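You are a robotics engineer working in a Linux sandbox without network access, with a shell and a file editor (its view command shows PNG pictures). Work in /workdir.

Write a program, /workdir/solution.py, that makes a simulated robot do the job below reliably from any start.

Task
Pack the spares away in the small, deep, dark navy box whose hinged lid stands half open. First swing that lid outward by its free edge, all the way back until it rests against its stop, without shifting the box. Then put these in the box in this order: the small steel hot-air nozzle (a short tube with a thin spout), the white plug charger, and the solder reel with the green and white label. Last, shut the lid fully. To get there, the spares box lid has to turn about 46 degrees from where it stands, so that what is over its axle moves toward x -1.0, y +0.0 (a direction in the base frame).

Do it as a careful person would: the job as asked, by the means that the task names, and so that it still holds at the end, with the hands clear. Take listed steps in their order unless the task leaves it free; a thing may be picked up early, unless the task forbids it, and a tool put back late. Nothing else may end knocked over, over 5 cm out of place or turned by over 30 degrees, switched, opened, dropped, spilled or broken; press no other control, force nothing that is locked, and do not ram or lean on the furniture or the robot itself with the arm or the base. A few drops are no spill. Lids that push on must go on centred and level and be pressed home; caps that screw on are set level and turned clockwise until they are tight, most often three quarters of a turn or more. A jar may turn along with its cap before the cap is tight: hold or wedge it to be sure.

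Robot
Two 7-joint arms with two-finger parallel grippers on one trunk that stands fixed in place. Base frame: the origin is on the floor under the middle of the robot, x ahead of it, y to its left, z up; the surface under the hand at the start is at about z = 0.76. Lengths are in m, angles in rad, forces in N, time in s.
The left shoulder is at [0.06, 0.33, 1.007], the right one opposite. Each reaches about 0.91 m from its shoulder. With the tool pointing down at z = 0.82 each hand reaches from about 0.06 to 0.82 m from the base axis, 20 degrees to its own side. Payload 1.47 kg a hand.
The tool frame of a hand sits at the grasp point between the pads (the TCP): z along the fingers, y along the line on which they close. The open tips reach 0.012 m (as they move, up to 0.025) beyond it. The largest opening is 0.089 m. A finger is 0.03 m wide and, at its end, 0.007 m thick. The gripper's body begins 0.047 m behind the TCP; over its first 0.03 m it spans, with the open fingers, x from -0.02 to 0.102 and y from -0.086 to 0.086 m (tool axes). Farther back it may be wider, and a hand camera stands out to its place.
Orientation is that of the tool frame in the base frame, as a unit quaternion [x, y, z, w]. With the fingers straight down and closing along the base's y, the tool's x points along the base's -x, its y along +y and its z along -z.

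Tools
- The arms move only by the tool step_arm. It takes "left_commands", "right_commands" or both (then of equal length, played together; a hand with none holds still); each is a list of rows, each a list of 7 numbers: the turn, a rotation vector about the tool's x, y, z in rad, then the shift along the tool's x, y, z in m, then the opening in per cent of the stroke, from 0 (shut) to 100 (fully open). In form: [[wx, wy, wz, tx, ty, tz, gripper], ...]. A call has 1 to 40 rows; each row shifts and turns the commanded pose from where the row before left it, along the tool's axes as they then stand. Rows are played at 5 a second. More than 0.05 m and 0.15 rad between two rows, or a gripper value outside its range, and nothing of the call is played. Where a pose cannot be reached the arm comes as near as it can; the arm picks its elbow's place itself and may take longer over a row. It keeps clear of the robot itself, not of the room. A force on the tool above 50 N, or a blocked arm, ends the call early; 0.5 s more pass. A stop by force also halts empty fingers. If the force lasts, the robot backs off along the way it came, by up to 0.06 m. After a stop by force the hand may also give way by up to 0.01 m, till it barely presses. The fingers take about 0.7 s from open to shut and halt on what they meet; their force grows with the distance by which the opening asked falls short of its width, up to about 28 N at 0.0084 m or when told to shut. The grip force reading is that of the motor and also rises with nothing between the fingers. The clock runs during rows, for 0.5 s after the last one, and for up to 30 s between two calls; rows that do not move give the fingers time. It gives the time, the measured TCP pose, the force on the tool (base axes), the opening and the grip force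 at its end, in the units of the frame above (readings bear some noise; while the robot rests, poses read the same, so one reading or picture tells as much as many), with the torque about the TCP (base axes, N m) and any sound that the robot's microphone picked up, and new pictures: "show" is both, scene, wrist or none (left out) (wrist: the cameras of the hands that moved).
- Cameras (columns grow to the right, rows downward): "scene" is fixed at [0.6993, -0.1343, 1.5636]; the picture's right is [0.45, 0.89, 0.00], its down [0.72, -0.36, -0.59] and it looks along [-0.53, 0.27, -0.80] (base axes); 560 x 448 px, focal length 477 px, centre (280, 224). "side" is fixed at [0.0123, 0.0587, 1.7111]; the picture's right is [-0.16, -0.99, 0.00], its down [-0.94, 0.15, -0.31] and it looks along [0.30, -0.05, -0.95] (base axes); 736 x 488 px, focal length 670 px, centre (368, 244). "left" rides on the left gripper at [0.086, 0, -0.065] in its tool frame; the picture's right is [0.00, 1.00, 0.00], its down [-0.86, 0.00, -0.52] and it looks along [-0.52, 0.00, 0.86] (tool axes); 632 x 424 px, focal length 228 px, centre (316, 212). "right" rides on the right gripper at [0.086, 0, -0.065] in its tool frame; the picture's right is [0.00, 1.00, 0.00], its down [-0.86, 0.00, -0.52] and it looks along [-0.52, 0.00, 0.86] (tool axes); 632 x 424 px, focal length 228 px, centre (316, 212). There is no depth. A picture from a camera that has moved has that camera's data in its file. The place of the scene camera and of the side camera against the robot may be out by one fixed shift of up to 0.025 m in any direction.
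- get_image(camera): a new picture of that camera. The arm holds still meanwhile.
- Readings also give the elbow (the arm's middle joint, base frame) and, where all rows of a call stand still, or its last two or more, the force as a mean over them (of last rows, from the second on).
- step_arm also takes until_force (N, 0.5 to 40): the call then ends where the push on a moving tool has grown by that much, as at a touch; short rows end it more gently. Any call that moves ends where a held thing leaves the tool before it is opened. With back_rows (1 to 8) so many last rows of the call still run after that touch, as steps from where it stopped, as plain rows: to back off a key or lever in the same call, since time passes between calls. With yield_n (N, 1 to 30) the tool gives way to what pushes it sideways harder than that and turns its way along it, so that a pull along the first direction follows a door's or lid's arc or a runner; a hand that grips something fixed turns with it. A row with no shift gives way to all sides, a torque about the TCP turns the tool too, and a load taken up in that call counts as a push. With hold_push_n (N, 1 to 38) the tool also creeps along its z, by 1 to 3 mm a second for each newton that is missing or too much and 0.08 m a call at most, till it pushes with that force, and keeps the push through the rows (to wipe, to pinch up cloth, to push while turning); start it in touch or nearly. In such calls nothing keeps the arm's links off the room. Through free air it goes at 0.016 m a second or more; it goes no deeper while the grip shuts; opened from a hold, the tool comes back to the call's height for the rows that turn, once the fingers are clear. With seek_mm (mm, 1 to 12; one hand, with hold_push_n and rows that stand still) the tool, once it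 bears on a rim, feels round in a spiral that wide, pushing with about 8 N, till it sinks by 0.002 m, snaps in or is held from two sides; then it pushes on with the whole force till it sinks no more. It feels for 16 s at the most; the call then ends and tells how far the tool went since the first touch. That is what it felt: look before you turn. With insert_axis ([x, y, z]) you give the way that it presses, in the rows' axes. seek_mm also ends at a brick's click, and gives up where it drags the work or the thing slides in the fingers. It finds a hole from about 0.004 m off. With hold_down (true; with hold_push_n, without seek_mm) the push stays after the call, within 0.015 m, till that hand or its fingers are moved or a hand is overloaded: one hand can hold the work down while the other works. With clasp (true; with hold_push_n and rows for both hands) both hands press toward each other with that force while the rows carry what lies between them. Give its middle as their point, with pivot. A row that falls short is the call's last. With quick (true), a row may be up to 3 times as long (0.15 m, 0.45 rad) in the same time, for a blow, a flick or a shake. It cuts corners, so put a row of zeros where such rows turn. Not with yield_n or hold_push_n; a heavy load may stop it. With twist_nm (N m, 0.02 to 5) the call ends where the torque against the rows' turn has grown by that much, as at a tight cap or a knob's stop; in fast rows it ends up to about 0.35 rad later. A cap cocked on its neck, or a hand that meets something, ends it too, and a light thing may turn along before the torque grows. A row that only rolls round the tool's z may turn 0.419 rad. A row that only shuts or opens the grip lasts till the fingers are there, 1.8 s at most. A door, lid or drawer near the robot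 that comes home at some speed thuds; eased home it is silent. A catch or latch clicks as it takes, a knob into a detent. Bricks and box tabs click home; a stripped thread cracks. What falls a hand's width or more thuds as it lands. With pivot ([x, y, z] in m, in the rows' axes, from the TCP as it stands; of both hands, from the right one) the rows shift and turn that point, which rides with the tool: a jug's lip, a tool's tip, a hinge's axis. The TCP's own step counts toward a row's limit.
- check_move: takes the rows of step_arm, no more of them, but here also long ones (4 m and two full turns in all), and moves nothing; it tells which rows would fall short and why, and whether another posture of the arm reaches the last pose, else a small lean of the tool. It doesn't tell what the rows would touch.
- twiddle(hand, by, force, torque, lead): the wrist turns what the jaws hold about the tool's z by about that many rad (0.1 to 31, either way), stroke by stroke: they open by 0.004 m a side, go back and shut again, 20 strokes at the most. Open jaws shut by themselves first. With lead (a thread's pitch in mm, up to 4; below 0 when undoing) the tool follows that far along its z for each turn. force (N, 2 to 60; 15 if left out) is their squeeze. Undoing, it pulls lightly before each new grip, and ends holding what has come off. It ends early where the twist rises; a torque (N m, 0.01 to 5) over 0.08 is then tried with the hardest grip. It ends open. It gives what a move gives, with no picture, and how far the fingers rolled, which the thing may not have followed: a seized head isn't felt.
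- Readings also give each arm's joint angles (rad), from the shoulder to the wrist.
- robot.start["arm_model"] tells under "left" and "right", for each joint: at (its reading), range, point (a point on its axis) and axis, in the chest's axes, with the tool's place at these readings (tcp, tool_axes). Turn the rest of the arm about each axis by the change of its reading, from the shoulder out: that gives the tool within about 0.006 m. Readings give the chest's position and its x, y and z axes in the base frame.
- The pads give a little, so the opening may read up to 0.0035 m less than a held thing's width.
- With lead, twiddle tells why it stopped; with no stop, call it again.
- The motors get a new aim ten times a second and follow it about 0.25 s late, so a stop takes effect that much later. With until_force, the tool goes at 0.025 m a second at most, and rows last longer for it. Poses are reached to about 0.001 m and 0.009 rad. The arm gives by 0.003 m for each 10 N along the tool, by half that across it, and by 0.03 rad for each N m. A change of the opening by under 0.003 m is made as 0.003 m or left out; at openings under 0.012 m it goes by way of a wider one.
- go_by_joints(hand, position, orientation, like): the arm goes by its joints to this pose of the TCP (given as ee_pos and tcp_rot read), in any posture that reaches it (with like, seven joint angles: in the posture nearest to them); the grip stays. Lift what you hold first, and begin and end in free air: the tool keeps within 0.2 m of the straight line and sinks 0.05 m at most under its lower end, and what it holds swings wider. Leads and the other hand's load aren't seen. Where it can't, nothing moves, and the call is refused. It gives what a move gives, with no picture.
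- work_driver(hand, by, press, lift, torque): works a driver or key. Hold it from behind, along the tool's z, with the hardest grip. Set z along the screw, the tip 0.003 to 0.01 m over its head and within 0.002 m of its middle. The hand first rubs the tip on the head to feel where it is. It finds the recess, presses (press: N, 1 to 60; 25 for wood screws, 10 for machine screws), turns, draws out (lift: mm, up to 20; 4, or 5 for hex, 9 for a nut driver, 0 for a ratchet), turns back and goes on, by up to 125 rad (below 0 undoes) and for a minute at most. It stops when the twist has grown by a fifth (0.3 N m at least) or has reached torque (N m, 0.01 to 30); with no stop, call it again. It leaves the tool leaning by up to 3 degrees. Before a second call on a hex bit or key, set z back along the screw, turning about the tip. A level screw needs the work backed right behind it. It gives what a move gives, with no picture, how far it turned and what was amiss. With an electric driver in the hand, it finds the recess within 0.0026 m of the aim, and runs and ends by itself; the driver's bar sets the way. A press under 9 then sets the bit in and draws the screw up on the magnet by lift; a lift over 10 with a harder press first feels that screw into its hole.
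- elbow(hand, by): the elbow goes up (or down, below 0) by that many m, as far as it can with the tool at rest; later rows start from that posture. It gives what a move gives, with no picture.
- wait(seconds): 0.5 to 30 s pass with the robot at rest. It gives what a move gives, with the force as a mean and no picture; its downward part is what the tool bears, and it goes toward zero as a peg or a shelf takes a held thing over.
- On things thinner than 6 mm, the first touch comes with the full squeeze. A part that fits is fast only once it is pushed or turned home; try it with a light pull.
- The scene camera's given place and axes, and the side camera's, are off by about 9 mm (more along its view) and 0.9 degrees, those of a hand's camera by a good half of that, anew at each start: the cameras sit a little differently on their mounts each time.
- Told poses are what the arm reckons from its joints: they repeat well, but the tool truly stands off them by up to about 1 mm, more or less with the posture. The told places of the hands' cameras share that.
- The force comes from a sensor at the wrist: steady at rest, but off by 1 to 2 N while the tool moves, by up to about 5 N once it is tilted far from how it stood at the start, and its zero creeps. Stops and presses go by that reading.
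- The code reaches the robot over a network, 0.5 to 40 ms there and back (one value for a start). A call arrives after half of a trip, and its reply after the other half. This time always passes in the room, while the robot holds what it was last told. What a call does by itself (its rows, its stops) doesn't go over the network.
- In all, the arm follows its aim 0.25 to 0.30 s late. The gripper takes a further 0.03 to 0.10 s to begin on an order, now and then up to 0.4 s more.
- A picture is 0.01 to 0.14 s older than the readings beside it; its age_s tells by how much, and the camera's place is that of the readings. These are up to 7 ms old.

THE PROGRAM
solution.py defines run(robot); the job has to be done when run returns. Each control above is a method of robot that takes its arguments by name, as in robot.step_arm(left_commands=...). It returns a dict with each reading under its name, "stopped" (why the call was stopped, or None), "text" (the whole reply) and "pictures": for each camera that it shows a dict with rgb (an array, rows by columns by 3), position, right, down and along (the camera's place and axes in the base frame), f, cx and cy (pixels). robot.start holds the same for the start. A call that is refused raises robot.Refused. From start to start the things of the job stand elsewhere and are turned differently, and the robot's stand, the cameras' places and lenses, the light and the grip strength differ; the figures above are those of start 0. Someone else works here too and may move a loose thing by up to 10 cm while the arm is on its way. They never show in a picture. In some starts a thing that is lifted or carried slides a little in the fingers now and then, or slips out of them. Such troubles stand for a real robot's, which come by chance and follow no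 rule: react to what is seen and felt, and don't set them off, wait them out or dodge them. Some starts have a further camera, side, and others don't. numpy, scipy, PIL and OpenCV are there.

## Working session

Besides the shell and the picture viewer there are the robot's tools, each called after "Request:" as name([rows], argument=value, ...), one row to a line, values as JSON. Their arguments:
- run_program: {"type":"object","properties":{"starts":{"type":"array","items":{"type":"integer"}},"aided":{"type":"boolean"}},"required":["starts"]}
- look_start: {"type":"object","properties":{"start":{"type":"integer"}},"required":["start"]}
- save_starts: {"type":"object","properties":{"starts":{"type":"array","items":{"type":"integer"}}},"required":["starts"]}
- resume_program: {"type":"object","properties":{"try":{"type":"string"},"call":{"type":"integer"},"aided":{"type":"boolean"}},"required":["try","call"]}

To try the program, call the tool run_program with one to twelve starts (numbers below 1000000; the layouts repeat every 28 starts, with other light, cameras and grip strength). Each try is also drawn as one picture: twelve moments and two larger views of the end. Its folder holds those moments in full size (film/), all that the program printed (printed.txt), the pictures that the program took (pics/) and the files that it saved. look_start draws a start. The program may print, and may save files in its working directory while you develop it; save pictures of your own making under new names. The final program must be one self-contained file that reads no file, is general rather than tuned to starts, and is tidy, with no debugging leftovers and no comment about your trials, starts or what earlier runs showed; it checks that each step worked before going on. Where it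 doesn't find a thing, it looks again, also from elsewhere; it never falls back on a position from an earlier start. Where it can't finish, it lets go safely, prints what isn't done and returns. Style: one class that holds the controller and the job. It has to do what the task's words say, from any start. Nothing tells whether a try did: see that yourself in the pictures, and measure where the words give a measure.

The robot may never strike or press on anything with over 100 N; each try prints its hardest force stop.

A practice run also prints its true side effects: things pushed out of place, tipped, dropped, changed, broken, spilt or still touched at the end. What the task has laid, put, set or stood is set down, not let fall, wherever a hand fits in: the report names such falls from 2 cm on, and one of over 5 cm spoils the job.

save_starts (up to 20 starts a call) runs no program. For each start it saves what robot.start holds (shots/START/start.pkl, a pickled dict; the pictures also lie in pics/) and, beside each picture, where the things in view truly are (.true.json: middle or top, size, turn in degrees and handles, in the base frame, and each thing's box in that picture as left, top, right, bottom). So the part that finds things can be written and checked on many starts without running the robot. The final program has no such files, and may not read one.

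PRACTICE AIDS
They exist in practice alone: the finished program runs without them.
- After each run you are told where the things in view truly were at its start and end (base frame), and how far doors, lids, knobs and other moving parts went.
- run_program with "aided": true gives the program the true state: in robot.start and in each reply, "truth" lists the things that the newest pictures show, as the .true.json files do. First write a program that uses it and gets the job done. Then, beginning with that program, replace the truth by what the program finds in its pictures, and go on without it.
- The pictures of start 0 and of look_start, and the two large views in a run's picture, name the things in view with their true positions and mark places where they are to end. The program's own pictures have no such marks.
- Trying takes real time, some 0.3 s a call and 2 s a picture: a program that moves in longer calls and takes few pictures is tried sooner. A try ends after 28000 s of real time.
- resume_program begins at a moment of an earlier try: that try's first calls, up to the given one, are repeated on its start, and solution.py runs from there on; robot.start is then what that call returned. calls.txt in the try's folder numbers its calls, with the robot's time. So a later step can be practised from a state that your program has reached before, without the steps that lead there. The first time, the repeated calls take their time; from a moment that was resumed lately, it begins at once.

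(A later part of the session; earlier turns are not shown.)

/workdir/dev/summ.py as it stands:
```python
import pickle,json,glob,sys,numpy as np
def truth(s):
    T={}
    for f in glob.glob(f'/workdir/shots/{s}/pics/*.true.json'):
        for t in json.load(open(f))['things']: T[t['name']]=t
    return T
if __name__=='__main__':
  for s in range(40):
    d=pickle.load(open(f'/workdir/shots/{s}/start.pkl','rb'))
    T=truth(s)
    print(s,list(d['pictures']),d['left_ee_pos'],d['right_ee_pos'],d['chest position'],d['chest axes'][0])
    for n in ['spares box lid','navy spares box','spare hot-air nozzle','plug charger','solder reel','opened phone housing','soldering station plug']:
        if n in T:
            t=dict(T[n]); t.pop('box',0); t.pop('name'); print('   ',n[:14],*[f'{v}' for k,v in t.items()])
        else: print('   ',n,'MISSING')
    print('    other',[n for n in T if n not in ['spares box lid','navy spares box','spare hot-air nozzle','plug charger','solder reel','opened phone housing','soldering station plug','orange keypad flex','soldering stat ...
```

```bash
cd /workdir; python3 dev/summ.py | grep -v "soldering stat" | tail -n +201 | cut -c1-200 | grep -v other | head -50; cat > dev/mont.py <<'E'
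import pickle,sys,numpy as np,cv2
cam=sys.argv[1]; ss=eval(sys.argv[2]); cols=int(sys.argv[3]); sc=float(sys.argv[4])
ims=[]
for s in ss:
    d=pickle.load(open(f'/workdir/shots/{s}/start.pkl','rb'))
    im=d['pictures'][cam]['rgb'][...,::-1].copy() if cam in d['pictures'] else np.zeros_like(ims[0])
    im=cv2.resize(im,None,fx=sc,fy=sc,interpolation=cv2.INTER_AREA) if cam in d['pictures'] else im
    cv2.putText(im,str(s),(5,20),0,0.7,(0,255,255),2); ims.append(im)
while len(ims)%cols: ims.append(np.zeros_like(ims[0]))
cv2.imwrite('/tmp/m.png',np.vstack([np.hstack(ims[i:i+cols]) for i in range(0,len(ims),cols)]))
E
python3 dev/mont.py side "range(0,16)" 4 0.65; cp /tmp/m.png /tmp/m1.png;  python3 dev/mont.py right "range(0,12)" 3 1; cp /tmp/m.png /tmp/m2.png
```

```text
    opened phone housing MISSING
26 ['scene', 'right', 'left', 'side'] [0.3675, 0.1361, 1.139] [0.3622, -0.1478, 1.0997] [0.0001, 0.0001, 1.007] [1.0, 0.0004, 0.0]
    spares box lid [0.436, -0.085, 0.877] [[0.449, -0.055, 0.92]] turns [0.92, -0.39, 0.0] [0.426, -0.11, 0.834] 53.8 [0.0, 100.0]
    navy spares bo [0.445, -0.064, 0.797] [0.11, 0.1, 0.074] 157.0 0 [0.76, 0.834]
    spare hot-air  [0.456, 0.068, 0.777] [0.022, 0.022, 0.034] 18.0 0 [0.76, 0.794]
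    plug charger [0.396, 0.059, 0.772] [0.062, 0.036, 0.024] -111.0 0 [0.76, 0.784]
    solder reel [0.256, 0.011, 0.772] [0.045, 0.045, 0.024] -143.0 0 [0.76, 0.784]
    opened phone h [0.59, 0.18, 0.753] [0.05, 0.112, 0.011] 170.0 0 [0.748, 0.759]
27 ['scene', 'right', 'left', 'side'] [0.3893, 0.0449, 1.0675] [0.3587, -0.2922, 1.1483] [-0.0001, 0.0, 1.0069] [1.0, 0.0004, 0.0]
    spares box lid [0.484, -0.098, 0.877] [[0.474, -0.129, 0.92]] turns [-0.96, 0.29, 0.0] [0.492, -0.072, 0.834] 53.8 [0.0, 100.0]
    navy spares bo [0.477, -0.12, 0.797] [0.11, 0.1, 0.074] -17.0 0 [0.76, 0.834]
    spare hot-air  [0.298, -0.042, 0.777] [0.022, 0.022, 0.034] -164.0 0 [0.76, 0.794]
    plug charger [0.409, -0.019, 0.772] [0.062, 0.036, 0.024] -176.0 0 [0.76, 0.784]
    solder reel [0.302, -0.232, 0.772] [0.045, 0.045, 0.024] -18.0 0 [0.76, 0.784]
    opened phone h [0.64, 0.13, 0.753] [0.05, 0.112, 0.011] 170.0 0 [0.748, 0.759]
28 ['scene', 'right', 'left', 'side'] [0.3491, 0.1781, 1.1655] [0.4797, -0.0981, 1.1074] [0.0001, 0.0001, 1.0071] [1.0, 0.0, 0.0]
    spares box lid [0.316, 0.06, 0.877] [[0.348, 0.061, 0.92]] turns [0.04, -1.0, 0.0] [0.289, 0.059, 0.834] 53.8 [0.0, 100.0]
    navy spares bo [0.339, 0.061, 0.797] [0.11, 0.1, 0.074] 93.0 0 [0.76, 0.834]
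    spare hot-air  [0.286, 0.167, 0.777] [0.022, 0.022, 0.034] -42.0 0 [0.76, 0.794]
    plug charger [0.214, 0.018, 0.772] [0.062, 0.036, 0.024] 109.0 0 [0.76, 0.784]
    solder reel [0.404, -0.162, 0.772] [0.045, 0.045, 0.024] 137.0 0 [0.76, 0.784]
    opened phone housing MISSING
29 ['scene', 'right', 'left', 'side'] [0.3891, 0.2494, 1.1018] [0.3642, -0.1431, 1.1438] [0.0, -0.0001, 1.0069] [1.0, 0.0004, 0.0]
    spares box lid [0.371, 0.04, 0.877] [[0.378, 0.009, 0.92]] turns [-0.98, -0.2, 0.0] [0.366, 0.067, 0.834] 53.8 [0.0, 100.0]
    navy spares bo [0.376, 0.018, 0.797] [0.11, 0.1, 0.074] 12.0 0 [0.76, 0.834]
    spare hot-air  [0.431, 0.119, 0.777] [0.022, 0.022, 0.034] 12.0 0 [0.76, 0.794]
    plug charger [0.358, 0.126, 0.772] [0.062, 0.036, 0.024] -141.0 0 [0.76, 0.784]
    solder reel [0.342, -0.085, 0.772] [0.045, 0.045, 0.024] -112.0 0 [0.76, 0.784]
    opened phone h [0.64, 0.18, 0.753] [0.05, 0.112, 0.011] 170.0 0 [0.748, 0.759]
30 ['scene', 'right', 'left', 'side'] [0.3363, 0.2007, 1.1753] [0.3578, -0.1594, 1.1104] [-0.0002, -0.0, 1.007] [1.0, 0.0004, 0.0]
    spares box lid [0.437, -0.004, 0.877] [[0.42, -0.031, 0.92]] turns [-0.85, 0.53, 0.0] [0.451, 0.02, 0.834] 53.8 [0.0, 100.0]
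    navy spares bo [0.425, -0.023, 0.797] [0.11, 0.1, 0.074] -32.0 0 [0.76, 0.834]
    spare hot-air  [0.423, 0.221, 0.777] [0.022, 0.022, 0.034] 100.0 0 [0.76, 0.794]
    plug charger [0.419, 0.132, 0.772] [0.062, 0.036, 0.024] 116.0 0 [0.76, 0.784]
    solder reel [0.253, -0.06, 0.772] [0.045, 0.045, 0.024] 41.0 0 [0.76, 0.784]
    opened phone housing MISSING
31 ['scene', 'right', 'left', 'side'] [0.3673, 0.1359, 1.1029] [0.33, -0.2112, 1.1629] [0.0001, 0.0001, 1.007] [1.0, 0.0004, 0.0]
    spares box lid [0.481, -0.033, 0.877] [[0.45, -0.041, 0.92]] turns [-0.27, 0.96, 0.0] [0.507, -0.025, 0.834] 53.8 [0.0, 100.0]
    navy spares bo [0.459, -0.039, 0.797] [0.11, 0.1, 0.074] -74.0 0 [0.76, 0.834]
    spare hot-air  [0.58, -0.002, 0.777] [0.022, 0.022, 0.034] -79.0 0 [0.76, 0.794]
    plug charger [0.42, 0.067, 0.772] [0.062, 0.036, 0.024] -180.0 0 [0.76, 0.784]
    solder reel [0.348, -0.168, 0.772] [0.045, 0.045, 0.024] -166.0 0 [0.76, 0.784]
    opened phone h [0.64, 0.13, 0.753] [0.05, 0.112, 0.011] 170.0 0 [0.748, 0.759]
32 ['scene', 'right', 'left', 'side'] [0.3907, 0.2472, 1.1191] [0.3849, -0.0739, 1.0773] [-0.0, 0.0001, 1.0071] [1.0, 0.0, 0.0]
    spares box lid [0.503, 0.142, 0.877] [[0.534, 0.132, 0.92]] turns [-0.31, -0.95, 0.0] [0.477, 0.15, 0.834] 53.8 [0.0, 100.0]
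    navy spares bo [0.525, 0.135, 0.797] [0.11, 0.1, 0.074] 72.0 0 [0.76, 0.834]
    spare hot-air  [0.351, 0.245, 0.777] [0.022, 0.022, 0.034] 138.0 0 [0.76, 0.794]
    plug charger [0.424, 0.192, 0.772] [0.062, 0.036, 0.024] 80.0 0 [0.76, 0.784]
    solder reel [0.384, -0.08, 0.772] [0.045, 0.045, 0.024] 92.0 0 [0.76, 0.784]
    opened phone h [0.64, 0.18, 0.753] [0.05, 0.112, 0.011] 170.0 0 [0.748, 0.759]
```

View /tmp/m1.png

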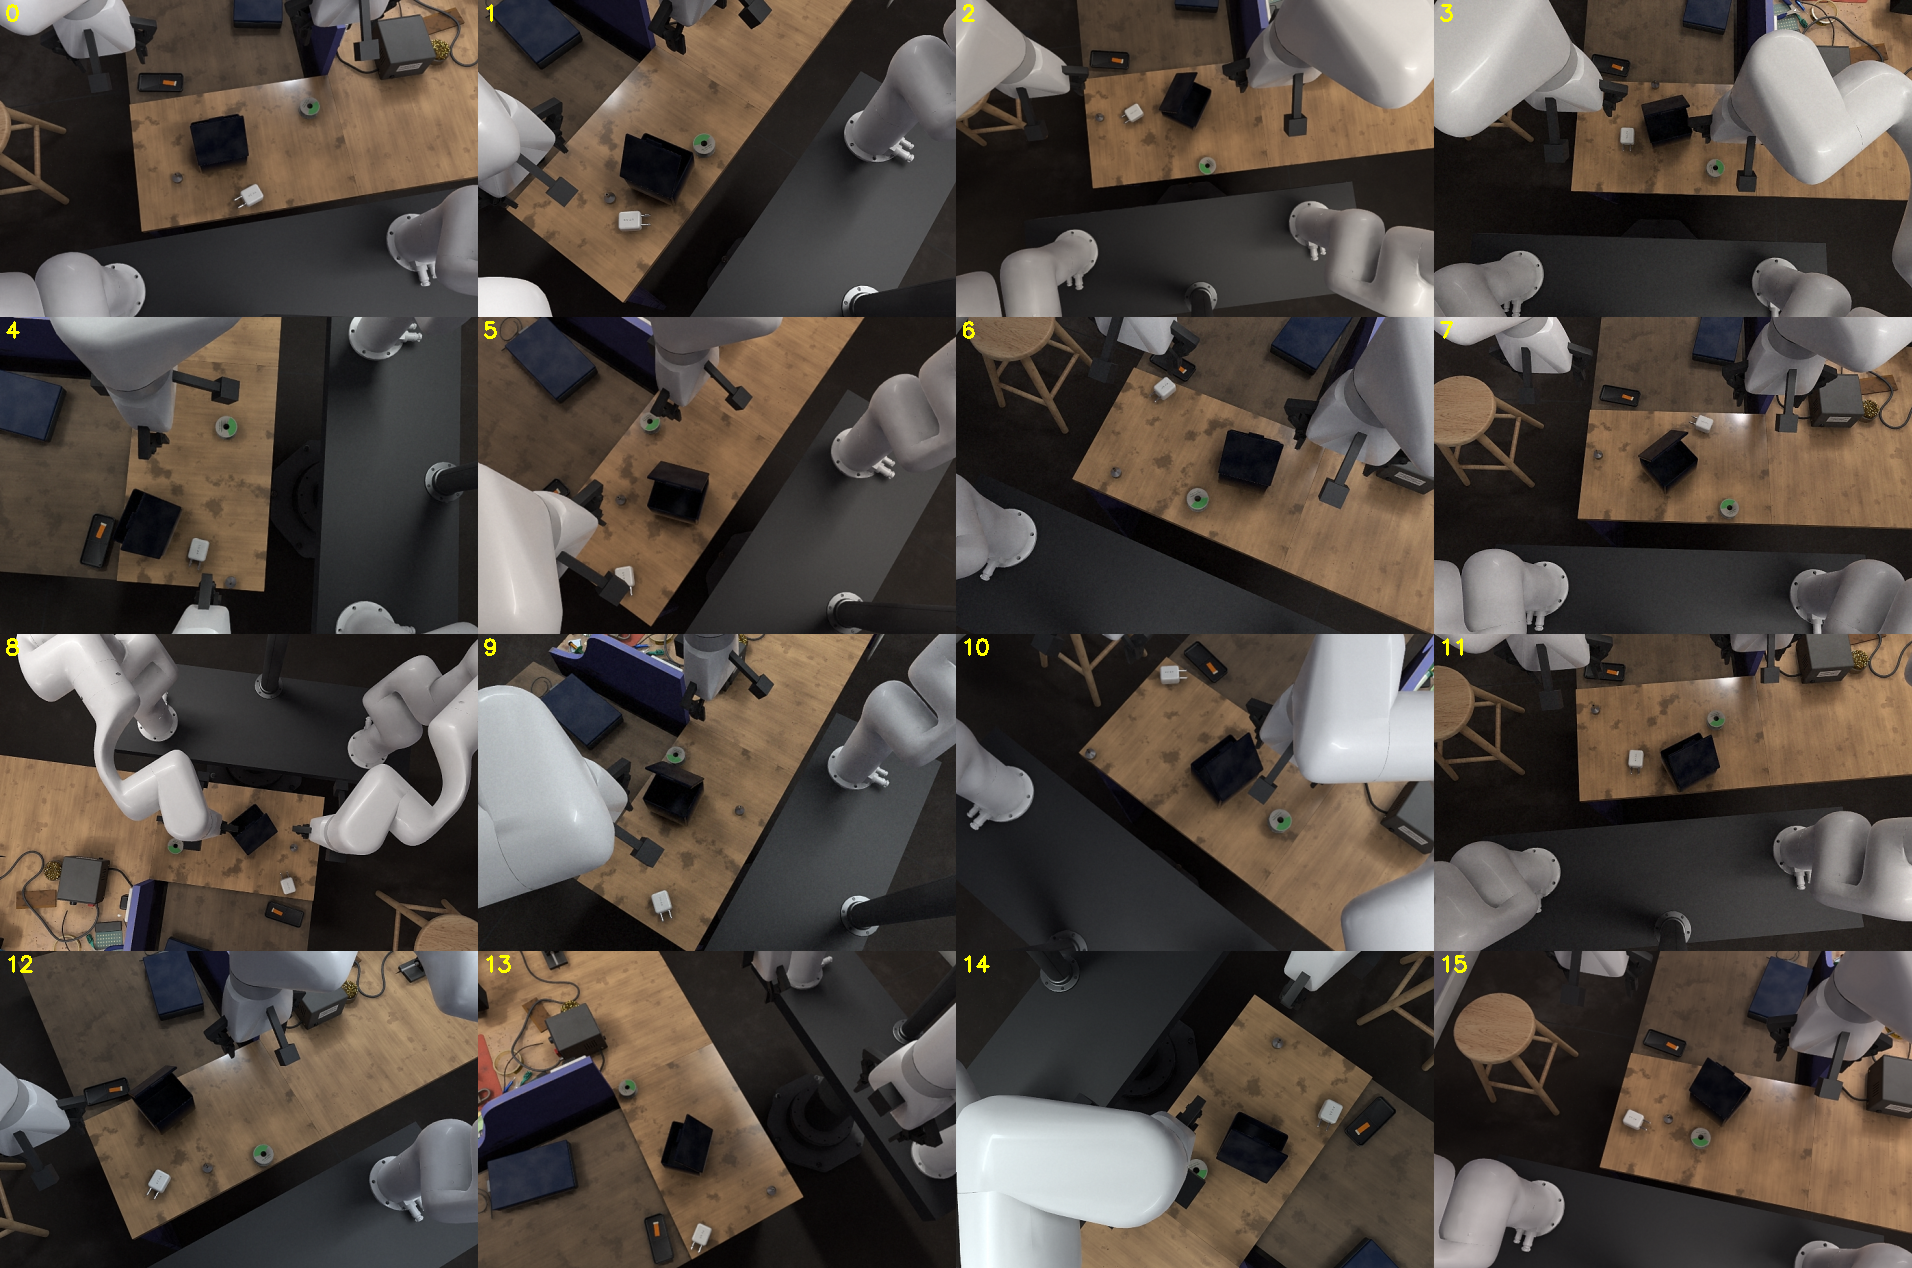

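View /tmp/m2.png

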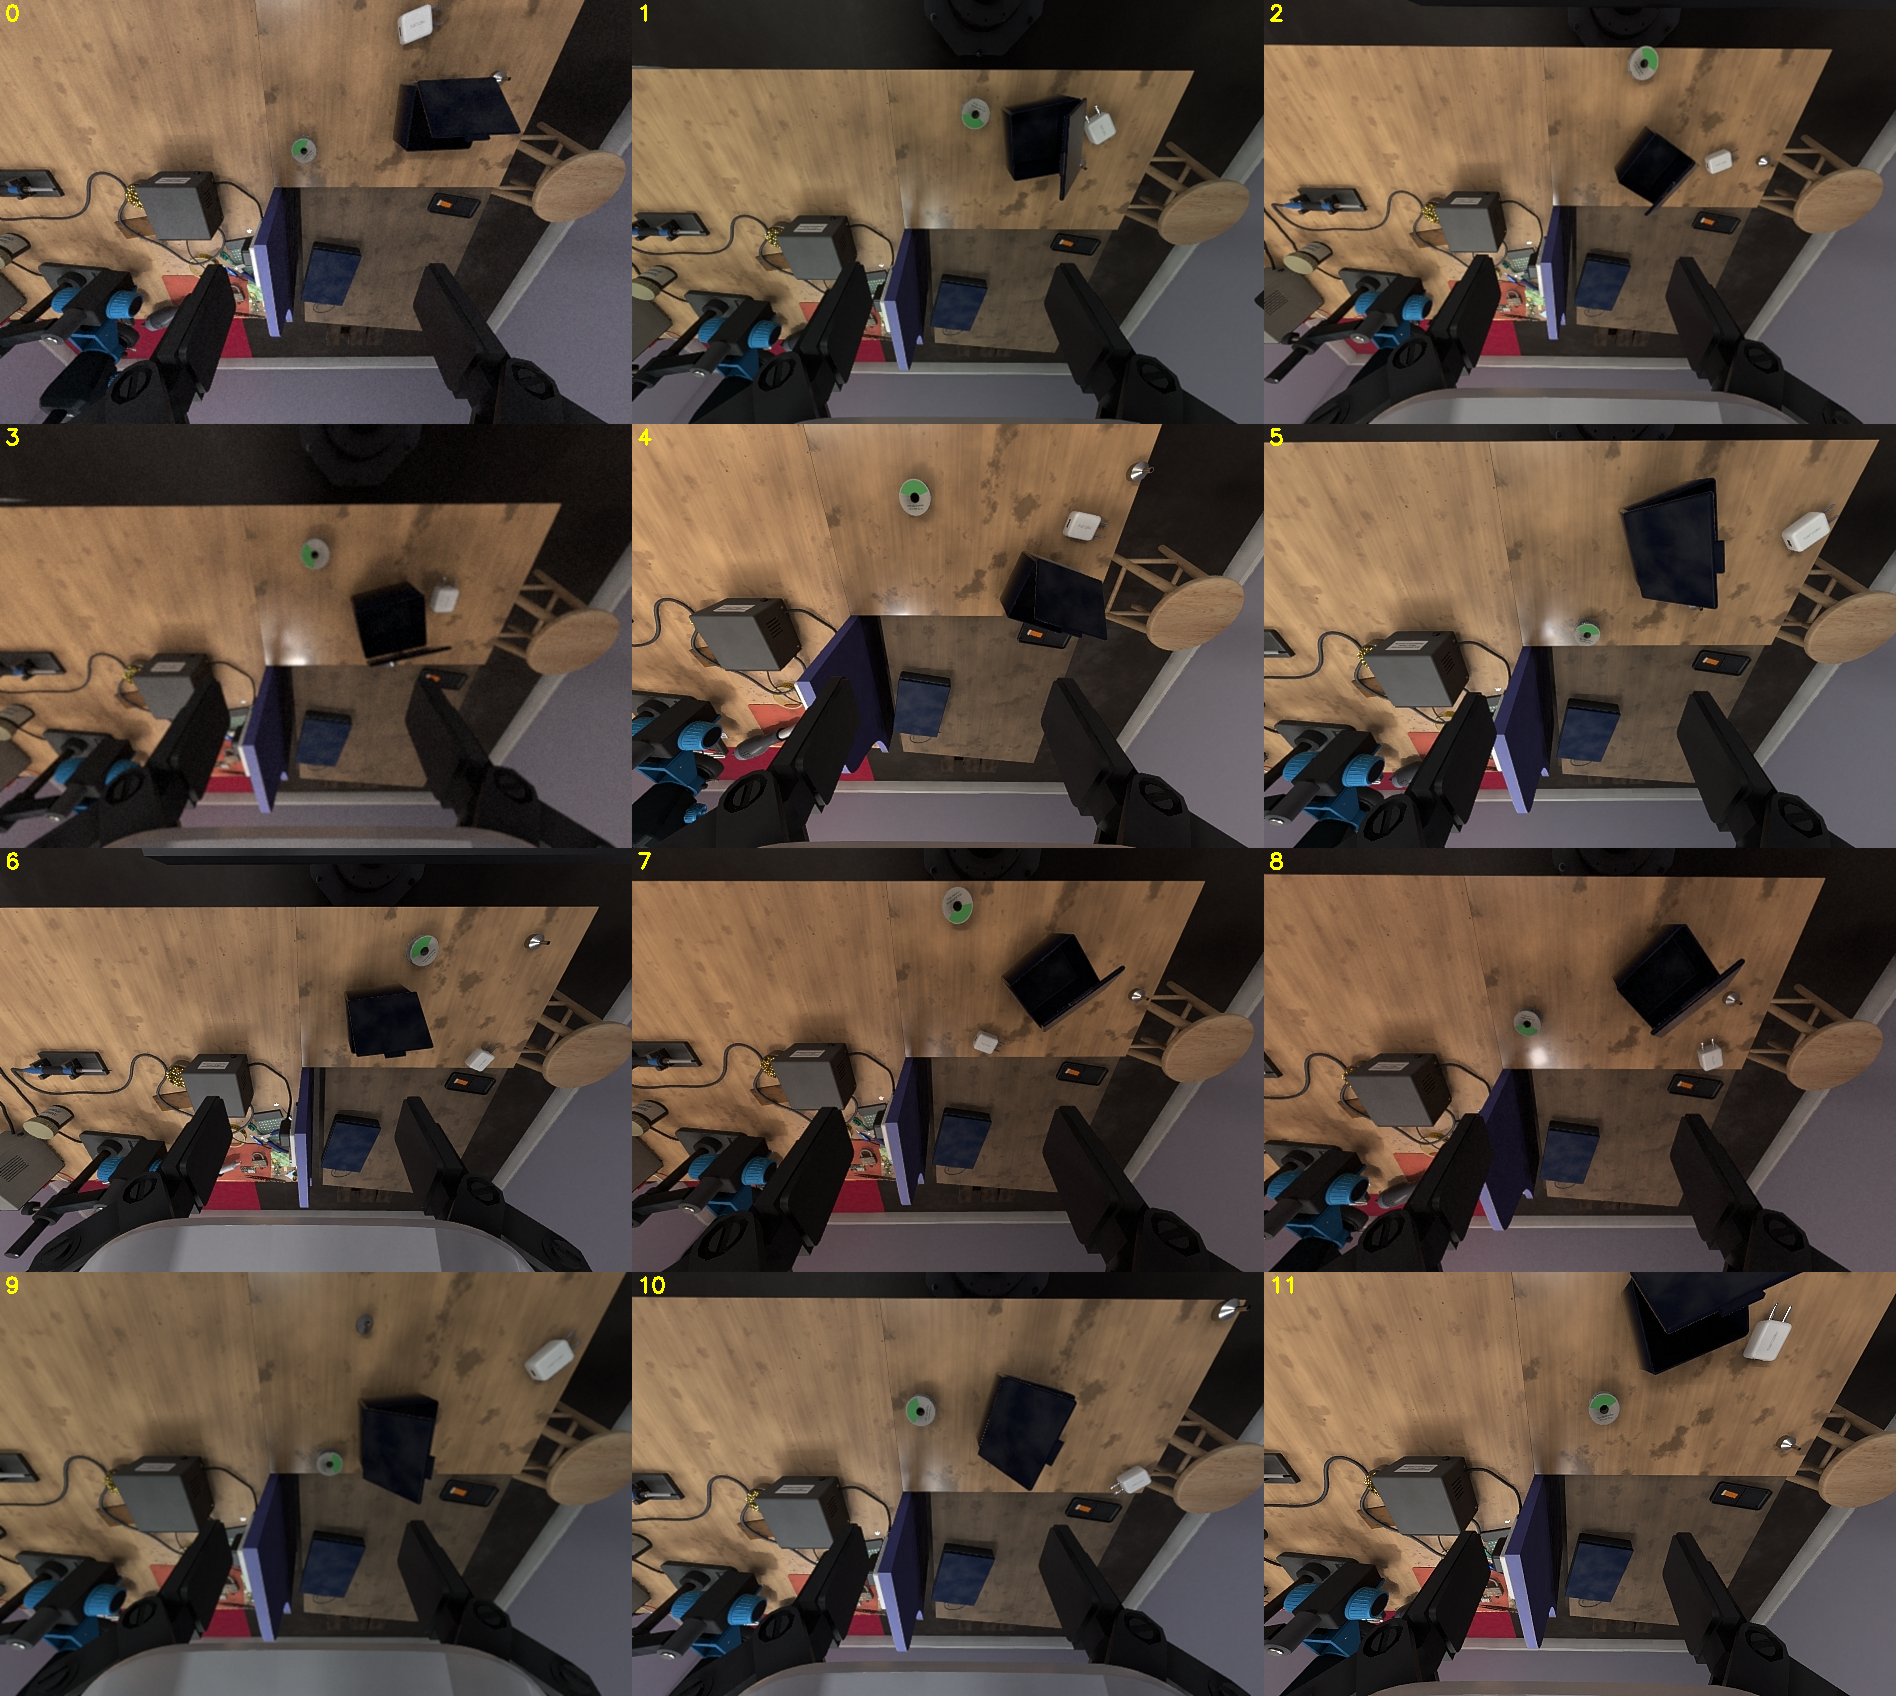

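```bash
cd /workdir; cat > dev/base.py <<'E'
import numpy as np, pickle, cv2
from scipy.spatial.transform import Rotation as Rot
def down(yaw,tilt=0.0):
    """tool pointing down, tool x along heading yaw; tilt about tool y"""
    x=np.array([np.cos(yaw),np.sin(yaw),0]); z=np.array([0,0,-1.]); R=np.c_[x,np.cross(z,x),z]
    return R@Rot.from_rotvec([0,tilt,0]).as_matrix()
class B:
    def __init__(s,robot):
        s.r=robot; s.st=robot.start; s.g={'left':100,'right':100}; s.n=0
    def pose(s,h): return np.array(s.st[h+'_ee_pos']),Rot.from_quat(s.st[h+'_tcp_rot']).as_matrix()
    def rows(s,h,wps,step=.04,turn=.12):
        p,R=s.pose(h); rows=[]
        for p1,R1 in wps:
            p1=np.array(p1,float); R1=R if R1 is None else R1
            w=Rot.from_matrix(R.T@R1).as_rotvec(); n=int(max(1,np.ceil(np.linalg.norm(p1-p)/step),np.ceil(np.linalg.norm(w)/turn)))
            d=(p1-p)/n
            for i in range(n):
                rows.append([*map(float,w/n),*map(float,R.T@d),float(s.g[h])]); R=R@Rot.from_rotvec(w/n).as_matrix()
            p=p1
        return rows
    def go(s,h,p,R=None,g=None,step=.04,turn=.12,**kw): return s.path(h,[(p,R)],g,step,turn,**kw)
    def path(s,h,wps,g=None,step=.04,turn=.12,**kw):
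        if g is not None: s.g[h]=g
        rows=s.rows(h,wps,step,turn)
        for i in range(0,len(rows),40):
            s.st=s.r.step_arm(**{h+'_commands':rows[i:i+40]},**kw)
            if s.st['stopped']: break
        p,R=s.pose(h)
        print(h,'t',s.st['time_s'],'at',p,'err',np.round(p-wps[-1][0],4),'F',s.st[h+'_wrist_force'],'gap',s.st[h+'_finger_gap'],'q',s.st[h+'_joint angles'],s.st['stopped'])
        return s.st
    def grip(s,h,g):
        s.g[h]=g; s.st=s.r.step_arm(**{h+'_commands':[[0,0,0,0,0,0,g]]}); print('grip',g,s.st[h+'_finger_gap'],s.st[h+'_gripper_force'])
    def pic(s,cam,name):
        st=s.r.get_image(camera=cam); pickle.dump(st,open(name+'.pkl','wb')); return st
E
cat > solution.py <<'E'
import sys,os; sys.path.insert(0,'/workdir/dev')
from base import *
def run(robot):
    print(os.getcwd(), dir(robot))
    b=B(robot); pi=np.pi
    print(robot.check_move(left_commands=[[0,0,-1.5,0,0,0,100],[0,0,3,0,0,0,100],[0,0,0,-.6,0,0,100]]))
    b.go('left',[.35,.40,1.1])
    b.go('right',[.44,.0,1.0],down(pi)); st=b.pic('right','a0'); print(st['text'], st.keys())
    b.go('right',[.40,-.02,.95],down(pi*1.5-.3)); b.pic('right','a1')
    b.go('right',[.38,.06,.98],down(pi*2-.3)); b.pic('right','a2')
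    b.go('right',[.40,.06,.88],down(0,-.5)); b.pic('right','a3')
    b.go('right',[.40,.06,1.0],down(0))
    b.go('right',[.40,-.16,1.0],down(-pi/2))
    b.go('right',[.40,-.16,1.0],down(-pi))
    b.go('right',[.40,-.16,.84],down(-pi));  b.pic('right','a4')
    b.go('right',[.36,-.12,1.0],down(-pi))
    b.go('left',[.286,.19,1.0],down(pi/2+.9)); b.go('left',[.286,.18,.85]); b.pic('left','a5')
    b.go('left',[.286,.19,1.0]); b.go('left',[.2,.02,1.0],down(pi)); b.go('left',[.2,.02,.86],down(pi)); b.pic('left','a6')
E
```

```text
(no output)
```

Request:
run_program(starts=[0], aided=true)

```text
start 0: the program ran to its end; ended at 28 s after 23 calls; force stops 0; side effects: none; picture: runs/003_start0/film.png
truly, at the start (base frame, m): spares box lid middle [0.316, 0.06, 0.877], turned to 53.8 degrees (shut 0.0, open 100.0); spare hot-air nozzle middle [0.286, 0.167, 0.777], turned -42.0 degrees; navy spares box middle [0.339, 0.061, 0.797], turned 93.0 degrees; plug charger middle [0.214, 0.018, 0.772], turned 109.0 degrees; solder reel middle [0.404, -0.162, 0.772], turned 137.0 degrees; soldering station plug middle [0.54, -0.242, 0.91], turned 0.0 degrees; opened phone housing middle [0.54, 0.18, 0.753], turned 170.0 degrees; orange keypad flex middle [0.536, 0.159, 0.753], turned 162.0 degrees; soldering station cord middle [0.521, -0.279, 0.795]
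truly, at the end (base frame, m): spares box lid middle [0.316, 0.06, 0.877], turned to 53.8 degrees (shut 0.0, open 100.0); spare hot-air nozzle middle [0.286, 0.167, 0.777], turned -42.0 degrees; navy spares box middle [0.339, 0.061, 0.797], turned 93.0 degrees; plug charger middle [0.214, 0.018, 0.772], turned 109.0 degrees; solder reel middle [0.404, -0.162, 0.772], turned 137.0 degrees; soldering station plug middle [0.54, -0.242, 0.91], turned 0.0 degrees; soldering station cord middle [0.521, -0.279, 0.795]; orange keypad flex middle [0.536, 0.159, 0.753], turned 162.0 degrees; soldering station middle [0.516, -0.405, 0.802], turned 90.0 degrees; opened phone housing middle [0.54, 0.18, 0.753], turned 170.0 degrees
truly, parts that move: spares box lid turns from 0 (shut) to 100 (open) degrees: 53.8 at the start, 53.8 to 53.8 on the way, 53.8 at the end; tool case lid turns from 0 (shut) to 105 (open) degrees: -0 at the start, -0 to -0 on the way, -0 at the end; side cutters arm turns from 0 (shut) to 26 (open) degrees: -0 at the start, -0 to -0 on the way, -0 at the end
'top_z': 0.88}], 'pictures': {}}
left t 1.6 at [0.3503 0.4001 1.1004] err [0.0003 0.0001 0.0004] F [0.0, 0.0, 0.1] gap 0.0887 q [1.075, -1.002, -0.698, 2.143, -0.593, 1.82, -2.658] None
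right t 3.4 at [ 4.4020e-01 -1.0000e-04  1.0001e+00] err [ 0.0002 -0.0001  0.0001] F [0.3, 0.0, 0.5] gap 0.0887 q [1.084, 0.101, -0.387, 1.834, 0.04, 1.216, -2.456] None
taken dict_keys(['stopped', 'text', 'taken', 'truth', 'pictures'])
right t 8.1 at [ 0.3995 -0.0201  0.9495] err [-0.0005 -0.0001 -0.0005] F [-0.4, 0.1, 0.1] gap 0.0887 q [-0.674, 0.855, 1.756, 2.046, -0.852, 1.389, -3.04] None
right t 9.7 at [ 0.3958 -0.0034  0.9556] err [ 0.0158 -0.0634 -0.0244] F [0.1, 0.5, 0.3] gap 0.0887 q [-0.201, 1.768, 2.238, 1.932, -1.525, 2.258, -3.06] None
right t 10.5 at [ 0.3958 -0.0034  0.9555] err [-0.0042 -0.0634  0.0755] F [-0.1, 0.4, 0.2] gap 0.0887 q [-0.201, 1.766, 2.238, 1.932, -1.525, 2.258, -3.06] None
right t 11.3 at [ 0.3958 -0.0034  0.9555] err [-0.0042 -0.0634 -0.0445] F [0.1, 0.5, 0.2] gap 0.0887 q [-0.201, 1.766, 2.238, 1.932, -1.525, 2.258, -3.06] None
right t 12.9 at [ 0.3996 -0.1594  1.    ] err [-0.0004  0.0006  0.    ] F [-0.3, 0.6, -0.1] gap 0.0887 q [-0.316, 1.953, 2.608, 2.094, -1.408, 2.641, -3.063] None
right t 16.3 at [ 0.4    -0.1598  0.9997] err [ 0.      0.0002 -0.0003] F [0.0, 0.3, -0.2] gap 0.0887 q [-0.665, 1.677, 2.313, 2.119, -1.225, 2.255, -1.597] None
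right t 17.7 at [ 0.4009 -0.1598  0.8401] err [0.0009 0.0002 0.0001] F [0.1, 0.2, 0.1] gap 0.0887 q [-0.981, 1.731, 1.855, 2.407, -1.468, 1.876, -1.726] None
right t 19.5 at [ 0.3593 -0.1188  1.0001] err [-0.0007  0.0012  0.0001] F [0.1, 0.4, 0.1] gap 0.0887 q [-0.731, 1.466, 2.211, 2.189, -1.08, 2.011, -1.534] None
left t 21.5 at [0.285  0.1897 0.9995] err [-0.001  -0.0003 -0.0005] F [0.2, -0.1, -0.1] gap 0.0887 q [1.415, -0.965, -0.606, 2.545, -0.489, 1.477, -2.726] None
left t 22.9 at [0.2867 0.1813 0.8499] err [ 0.0007  0.0013 -0.0001] F [0.0, -0.1, -0.2] gap 0.0887 q [1.422, -0.77, -0.911, 2.838, -0.723, 0.981, -2.681] None
left t 24.3 at [0.2852 0.1907 1.    ] err [-0.0008  0.0007  0.    ] F [-0.2, -0.1, -0.2] gap 0.0887 q [1.417, -0.97, -0.607, 2.545, -0.494, 1.48, -2.724] None
left t 26.1 at [0.1994 0.0192 0.9996] err [-0.0006 -0.0008 -0.0004] F [-0.1, 0.2, 0.2] gap 0.0887 q [1.515, -0.482, -0.311, 2.379, -0.148, 1.234, -1.852] None
left t 27.5 at [0.2008 0.0211 0.8602] err [0.0008 0.0011 0.0002] F [-0.1, 0.1, -0.2] gap 0.0887 q [1.492, -0.288, -0.356, 2.656, -0.147, 0.761, -1.885] None
```

```bash
cd /workdir; ls runs/003_start0 runs/003_start0/*/; cut -c1-900 runs/003_start0/printed.txt | head -4; cat runs/003_start0/calls.txt | cut -c1-200 | head -8
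```

```text
runs/003_start0:
a0.pkl
a1.pkl
a2.pkl
a3.pkl
a4.pkl
a5.pkl
a6.pkl
calls.txt
film
film.png
pics
printed.txt
solution.py

runs/003_start0/film/:
00_0s.png
01_0s.png
02_8s.png
03_8s.png
04_16s.png
05_16s.png
06_21s.png
07_21s.png
08_27s.png
09_27s.png
10_28s.png
11_28s.png

runs/003_start0/pics/:
000_left.json
000_left.png
000_right.json
000_right.png
000_scene.json
000_scene.png
000_side.json
000_side.png
004_right.json
004_right.png
007_right.json
007_right.png
009_right.json
009_right.png
011_right.json
011_right.png
017_right.json
017_right.png
022_left.json
022_left.png
027_left.json
027_left.png
/workdir/runs/003_start0 ['Refused', '__class__', '__delattr__', '__dict__', '__dir__', '__doc__', '__eq__', '__firstlineno__', '__format__', '__ge__', '__getattr__', '__getattribute__', '__getstate__', '__gt__', '__hash__', '__init__', '__init_subclass__', '__le__', '__lt__', '__module__', '__ne__', '__new__', '__reduce__', '__reduce_ex__', '__repr__', '__setattr__', '__sizeof__', '__static_attributes__', '__str__', '__subclasshook__', '__weakref__', '_answer', '_n', 'start']
{'stopped': None, 'text': 'left hand would fall short: row 3 (row 3: joint 1, 7 at its end (1 is at the shoulder); short by 0.391 m and 0.0 rad; no clear posture reaches the last pose from here)', 'left hand would fall short': 'row 3 (row 3: joint 1, 7 at its end (1 is at the shoulder); short by 0.391 m and 0.0 rad; no clear posture reaches the last pose from here)', 'truth': [{'name': 'spares box lid', 'centre': [0.316, 0.06, 0.877], 'handles': [[0.348, 0.062, 0.92]], 'moves': 'turns', 'axis': [0.04, -1.0, 0.0], 'pivot': [0.289, 0.059, 0.834], 'now': 53.8, 'shut_open': [0.0, 100.0]}, {'name': 'spare hot-air nozzle', 'centre': [0.286, 0.167, 0.777], 'size': [0.022, 0.022, 0.034], 'yaw': -42.0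, 'tilt': 0, 'foot_top_z': [0.76, 0.794]}, {'name': 'navy spares box', 'centre': [0.339, 0.061, 0.797], 'size': [0.11, 0.1, 0.074], 'yaw': 93.0, 'tilt': 0, 'foot_top_z': [0.76, 0.834]}, {'name': 'plu
left t 1.6 at [0.3503 0.4001 1.1004] err [0.0003 0.0001 0.0004] F [0.0, 0.0, 0.1] gap 0.0887 q [1.075, -1.002, -0.698, 2.143, -0.593, 1.82, -2.658] None
right t 3.4 at [ 4.4020e-01 -1.0000e-04  1.0001e+00] err [ 0.0002 -0.0001  0.0001] F [0.3, 0.0, 0.5] gap 0.0887 q [1.084, 0.101, -0.387, 1.834, 0.04, 1.216, -2.456] None
1 0.1 s check_move
2 1.6 s step_arm
3 3.4 s step_arm
4 3.5 s get_image
5 8.1 s step_arm
6 8.2 s get_image
7 9.7 s step_arm
8 9.7 s get_image
```

View /workdir/runs/003_start0/film.png

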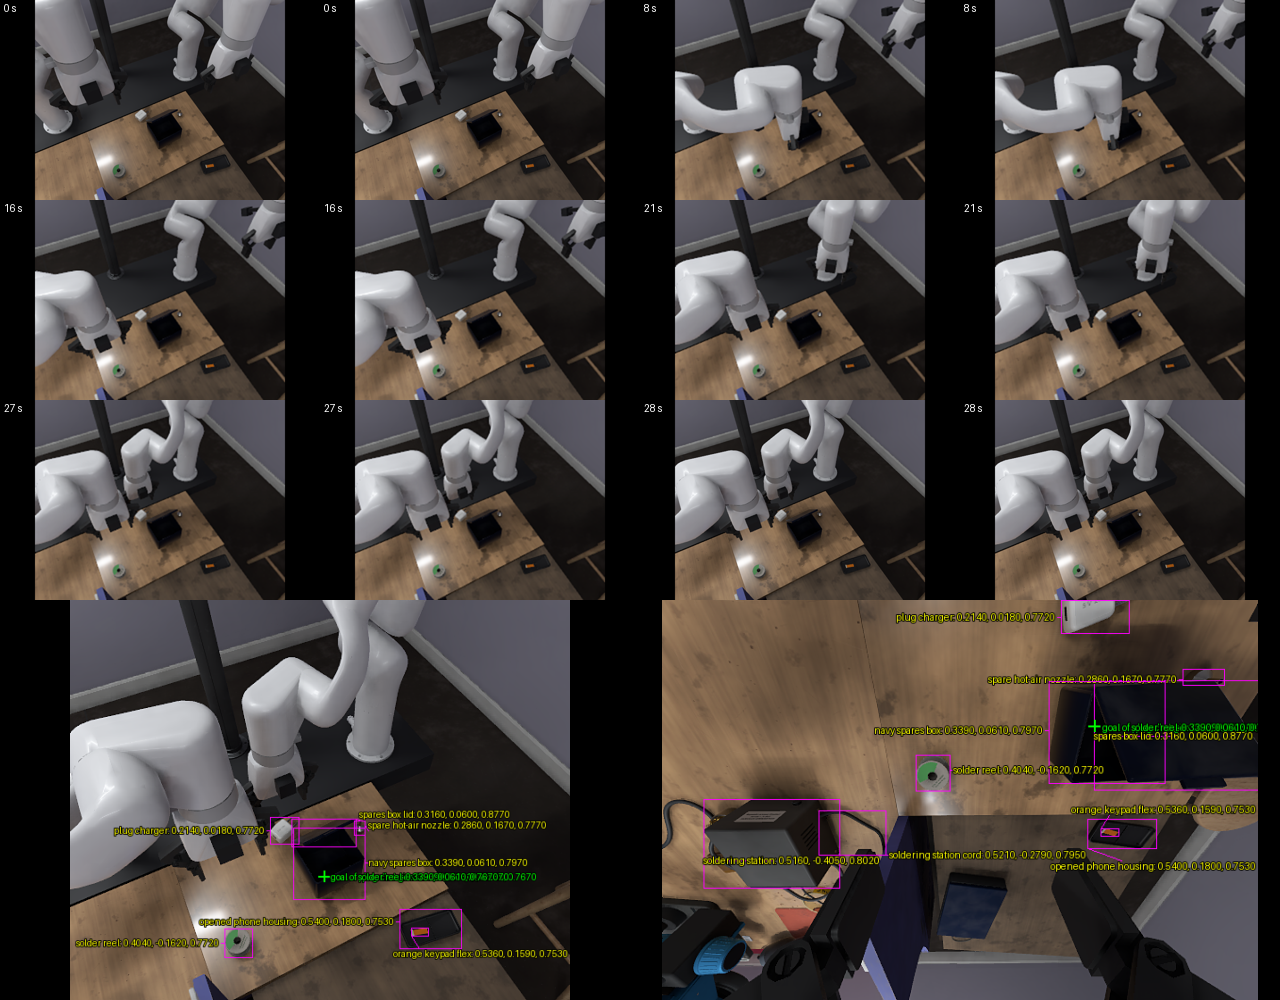

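```bash
cd /workdir/runs/003_start0/pics; python3 -c "
import cv2,numpy as np
ims=[cv2.imread(f) for f in ['004_right.png','007_right.png','009_right.png','017_right.png','022_left.png','027_left.png']]
g=lambda i:(255*(i/255.)**0.6).astype('uint8')
cv2.imwrite('/tmp/m.png',g(np.vstack([np.hstack(ims[:3]),np.hstack(ims[3:])])))"
```

```text
(no output)
```

View /tmp/m.png

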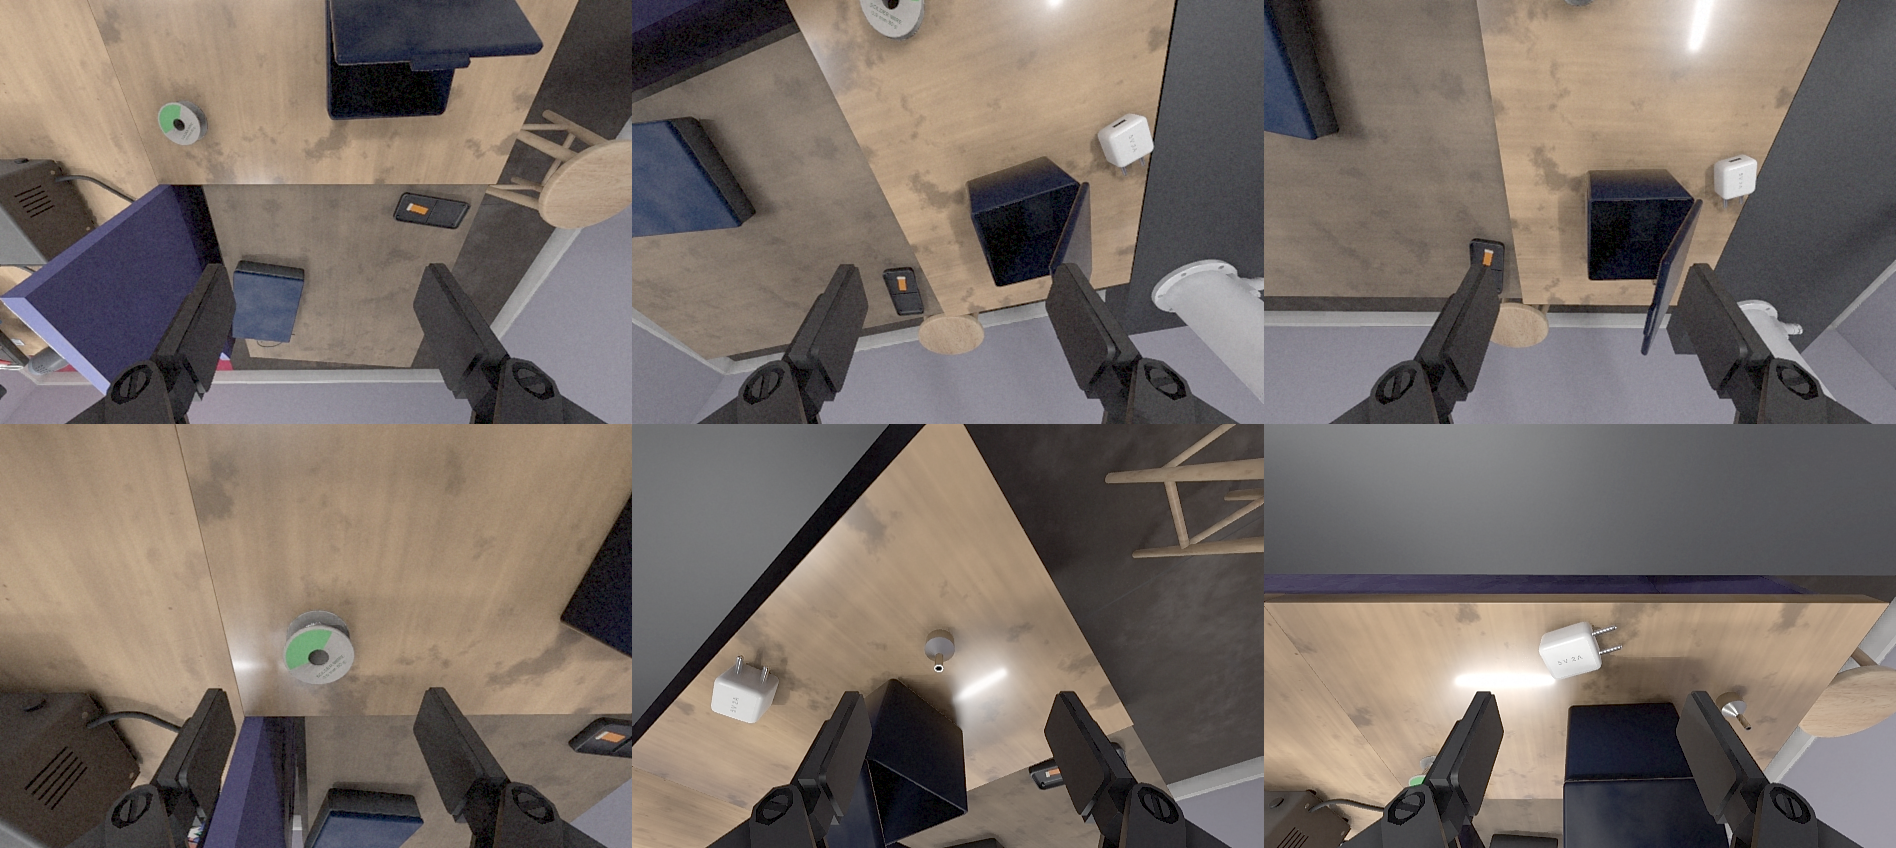

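```bash
cd /workdir; python3 - <<'E'
import pickle,cv2,numpy as np
out=[]
for s,c,box in [(0,'right',(200,150,360,360)),(0,'left',(0,170,200,380)),(13,'side',(0,100,300,400)),(9,'side',(60,0,360,200))]:
    d=pickle.load(open(f'shots/{s}/start.pkl','rb'))['pictures'][c]
    im=d['rgb'][box[1]:box[3],box[0]:box[2],::-1]; k=840/im.shape[0] if s==0 else 2
    im=cv2.resize(im,None,fx=k,fy=k,interpolation=cv2.INTER_CUBIC); im=(255*(im/255.)**0.6).astype('uint8')
    out.append(im); print(k)
r=np.zeros((840,600,3),'uint8'); r[:440]=out[2][:440]; r[440:]=out[3]
cv2.imwrite('/tmp/m.png',np.hstack(out[:2]+[r]))
E
```

```text
4.0
4.0
2
2
```

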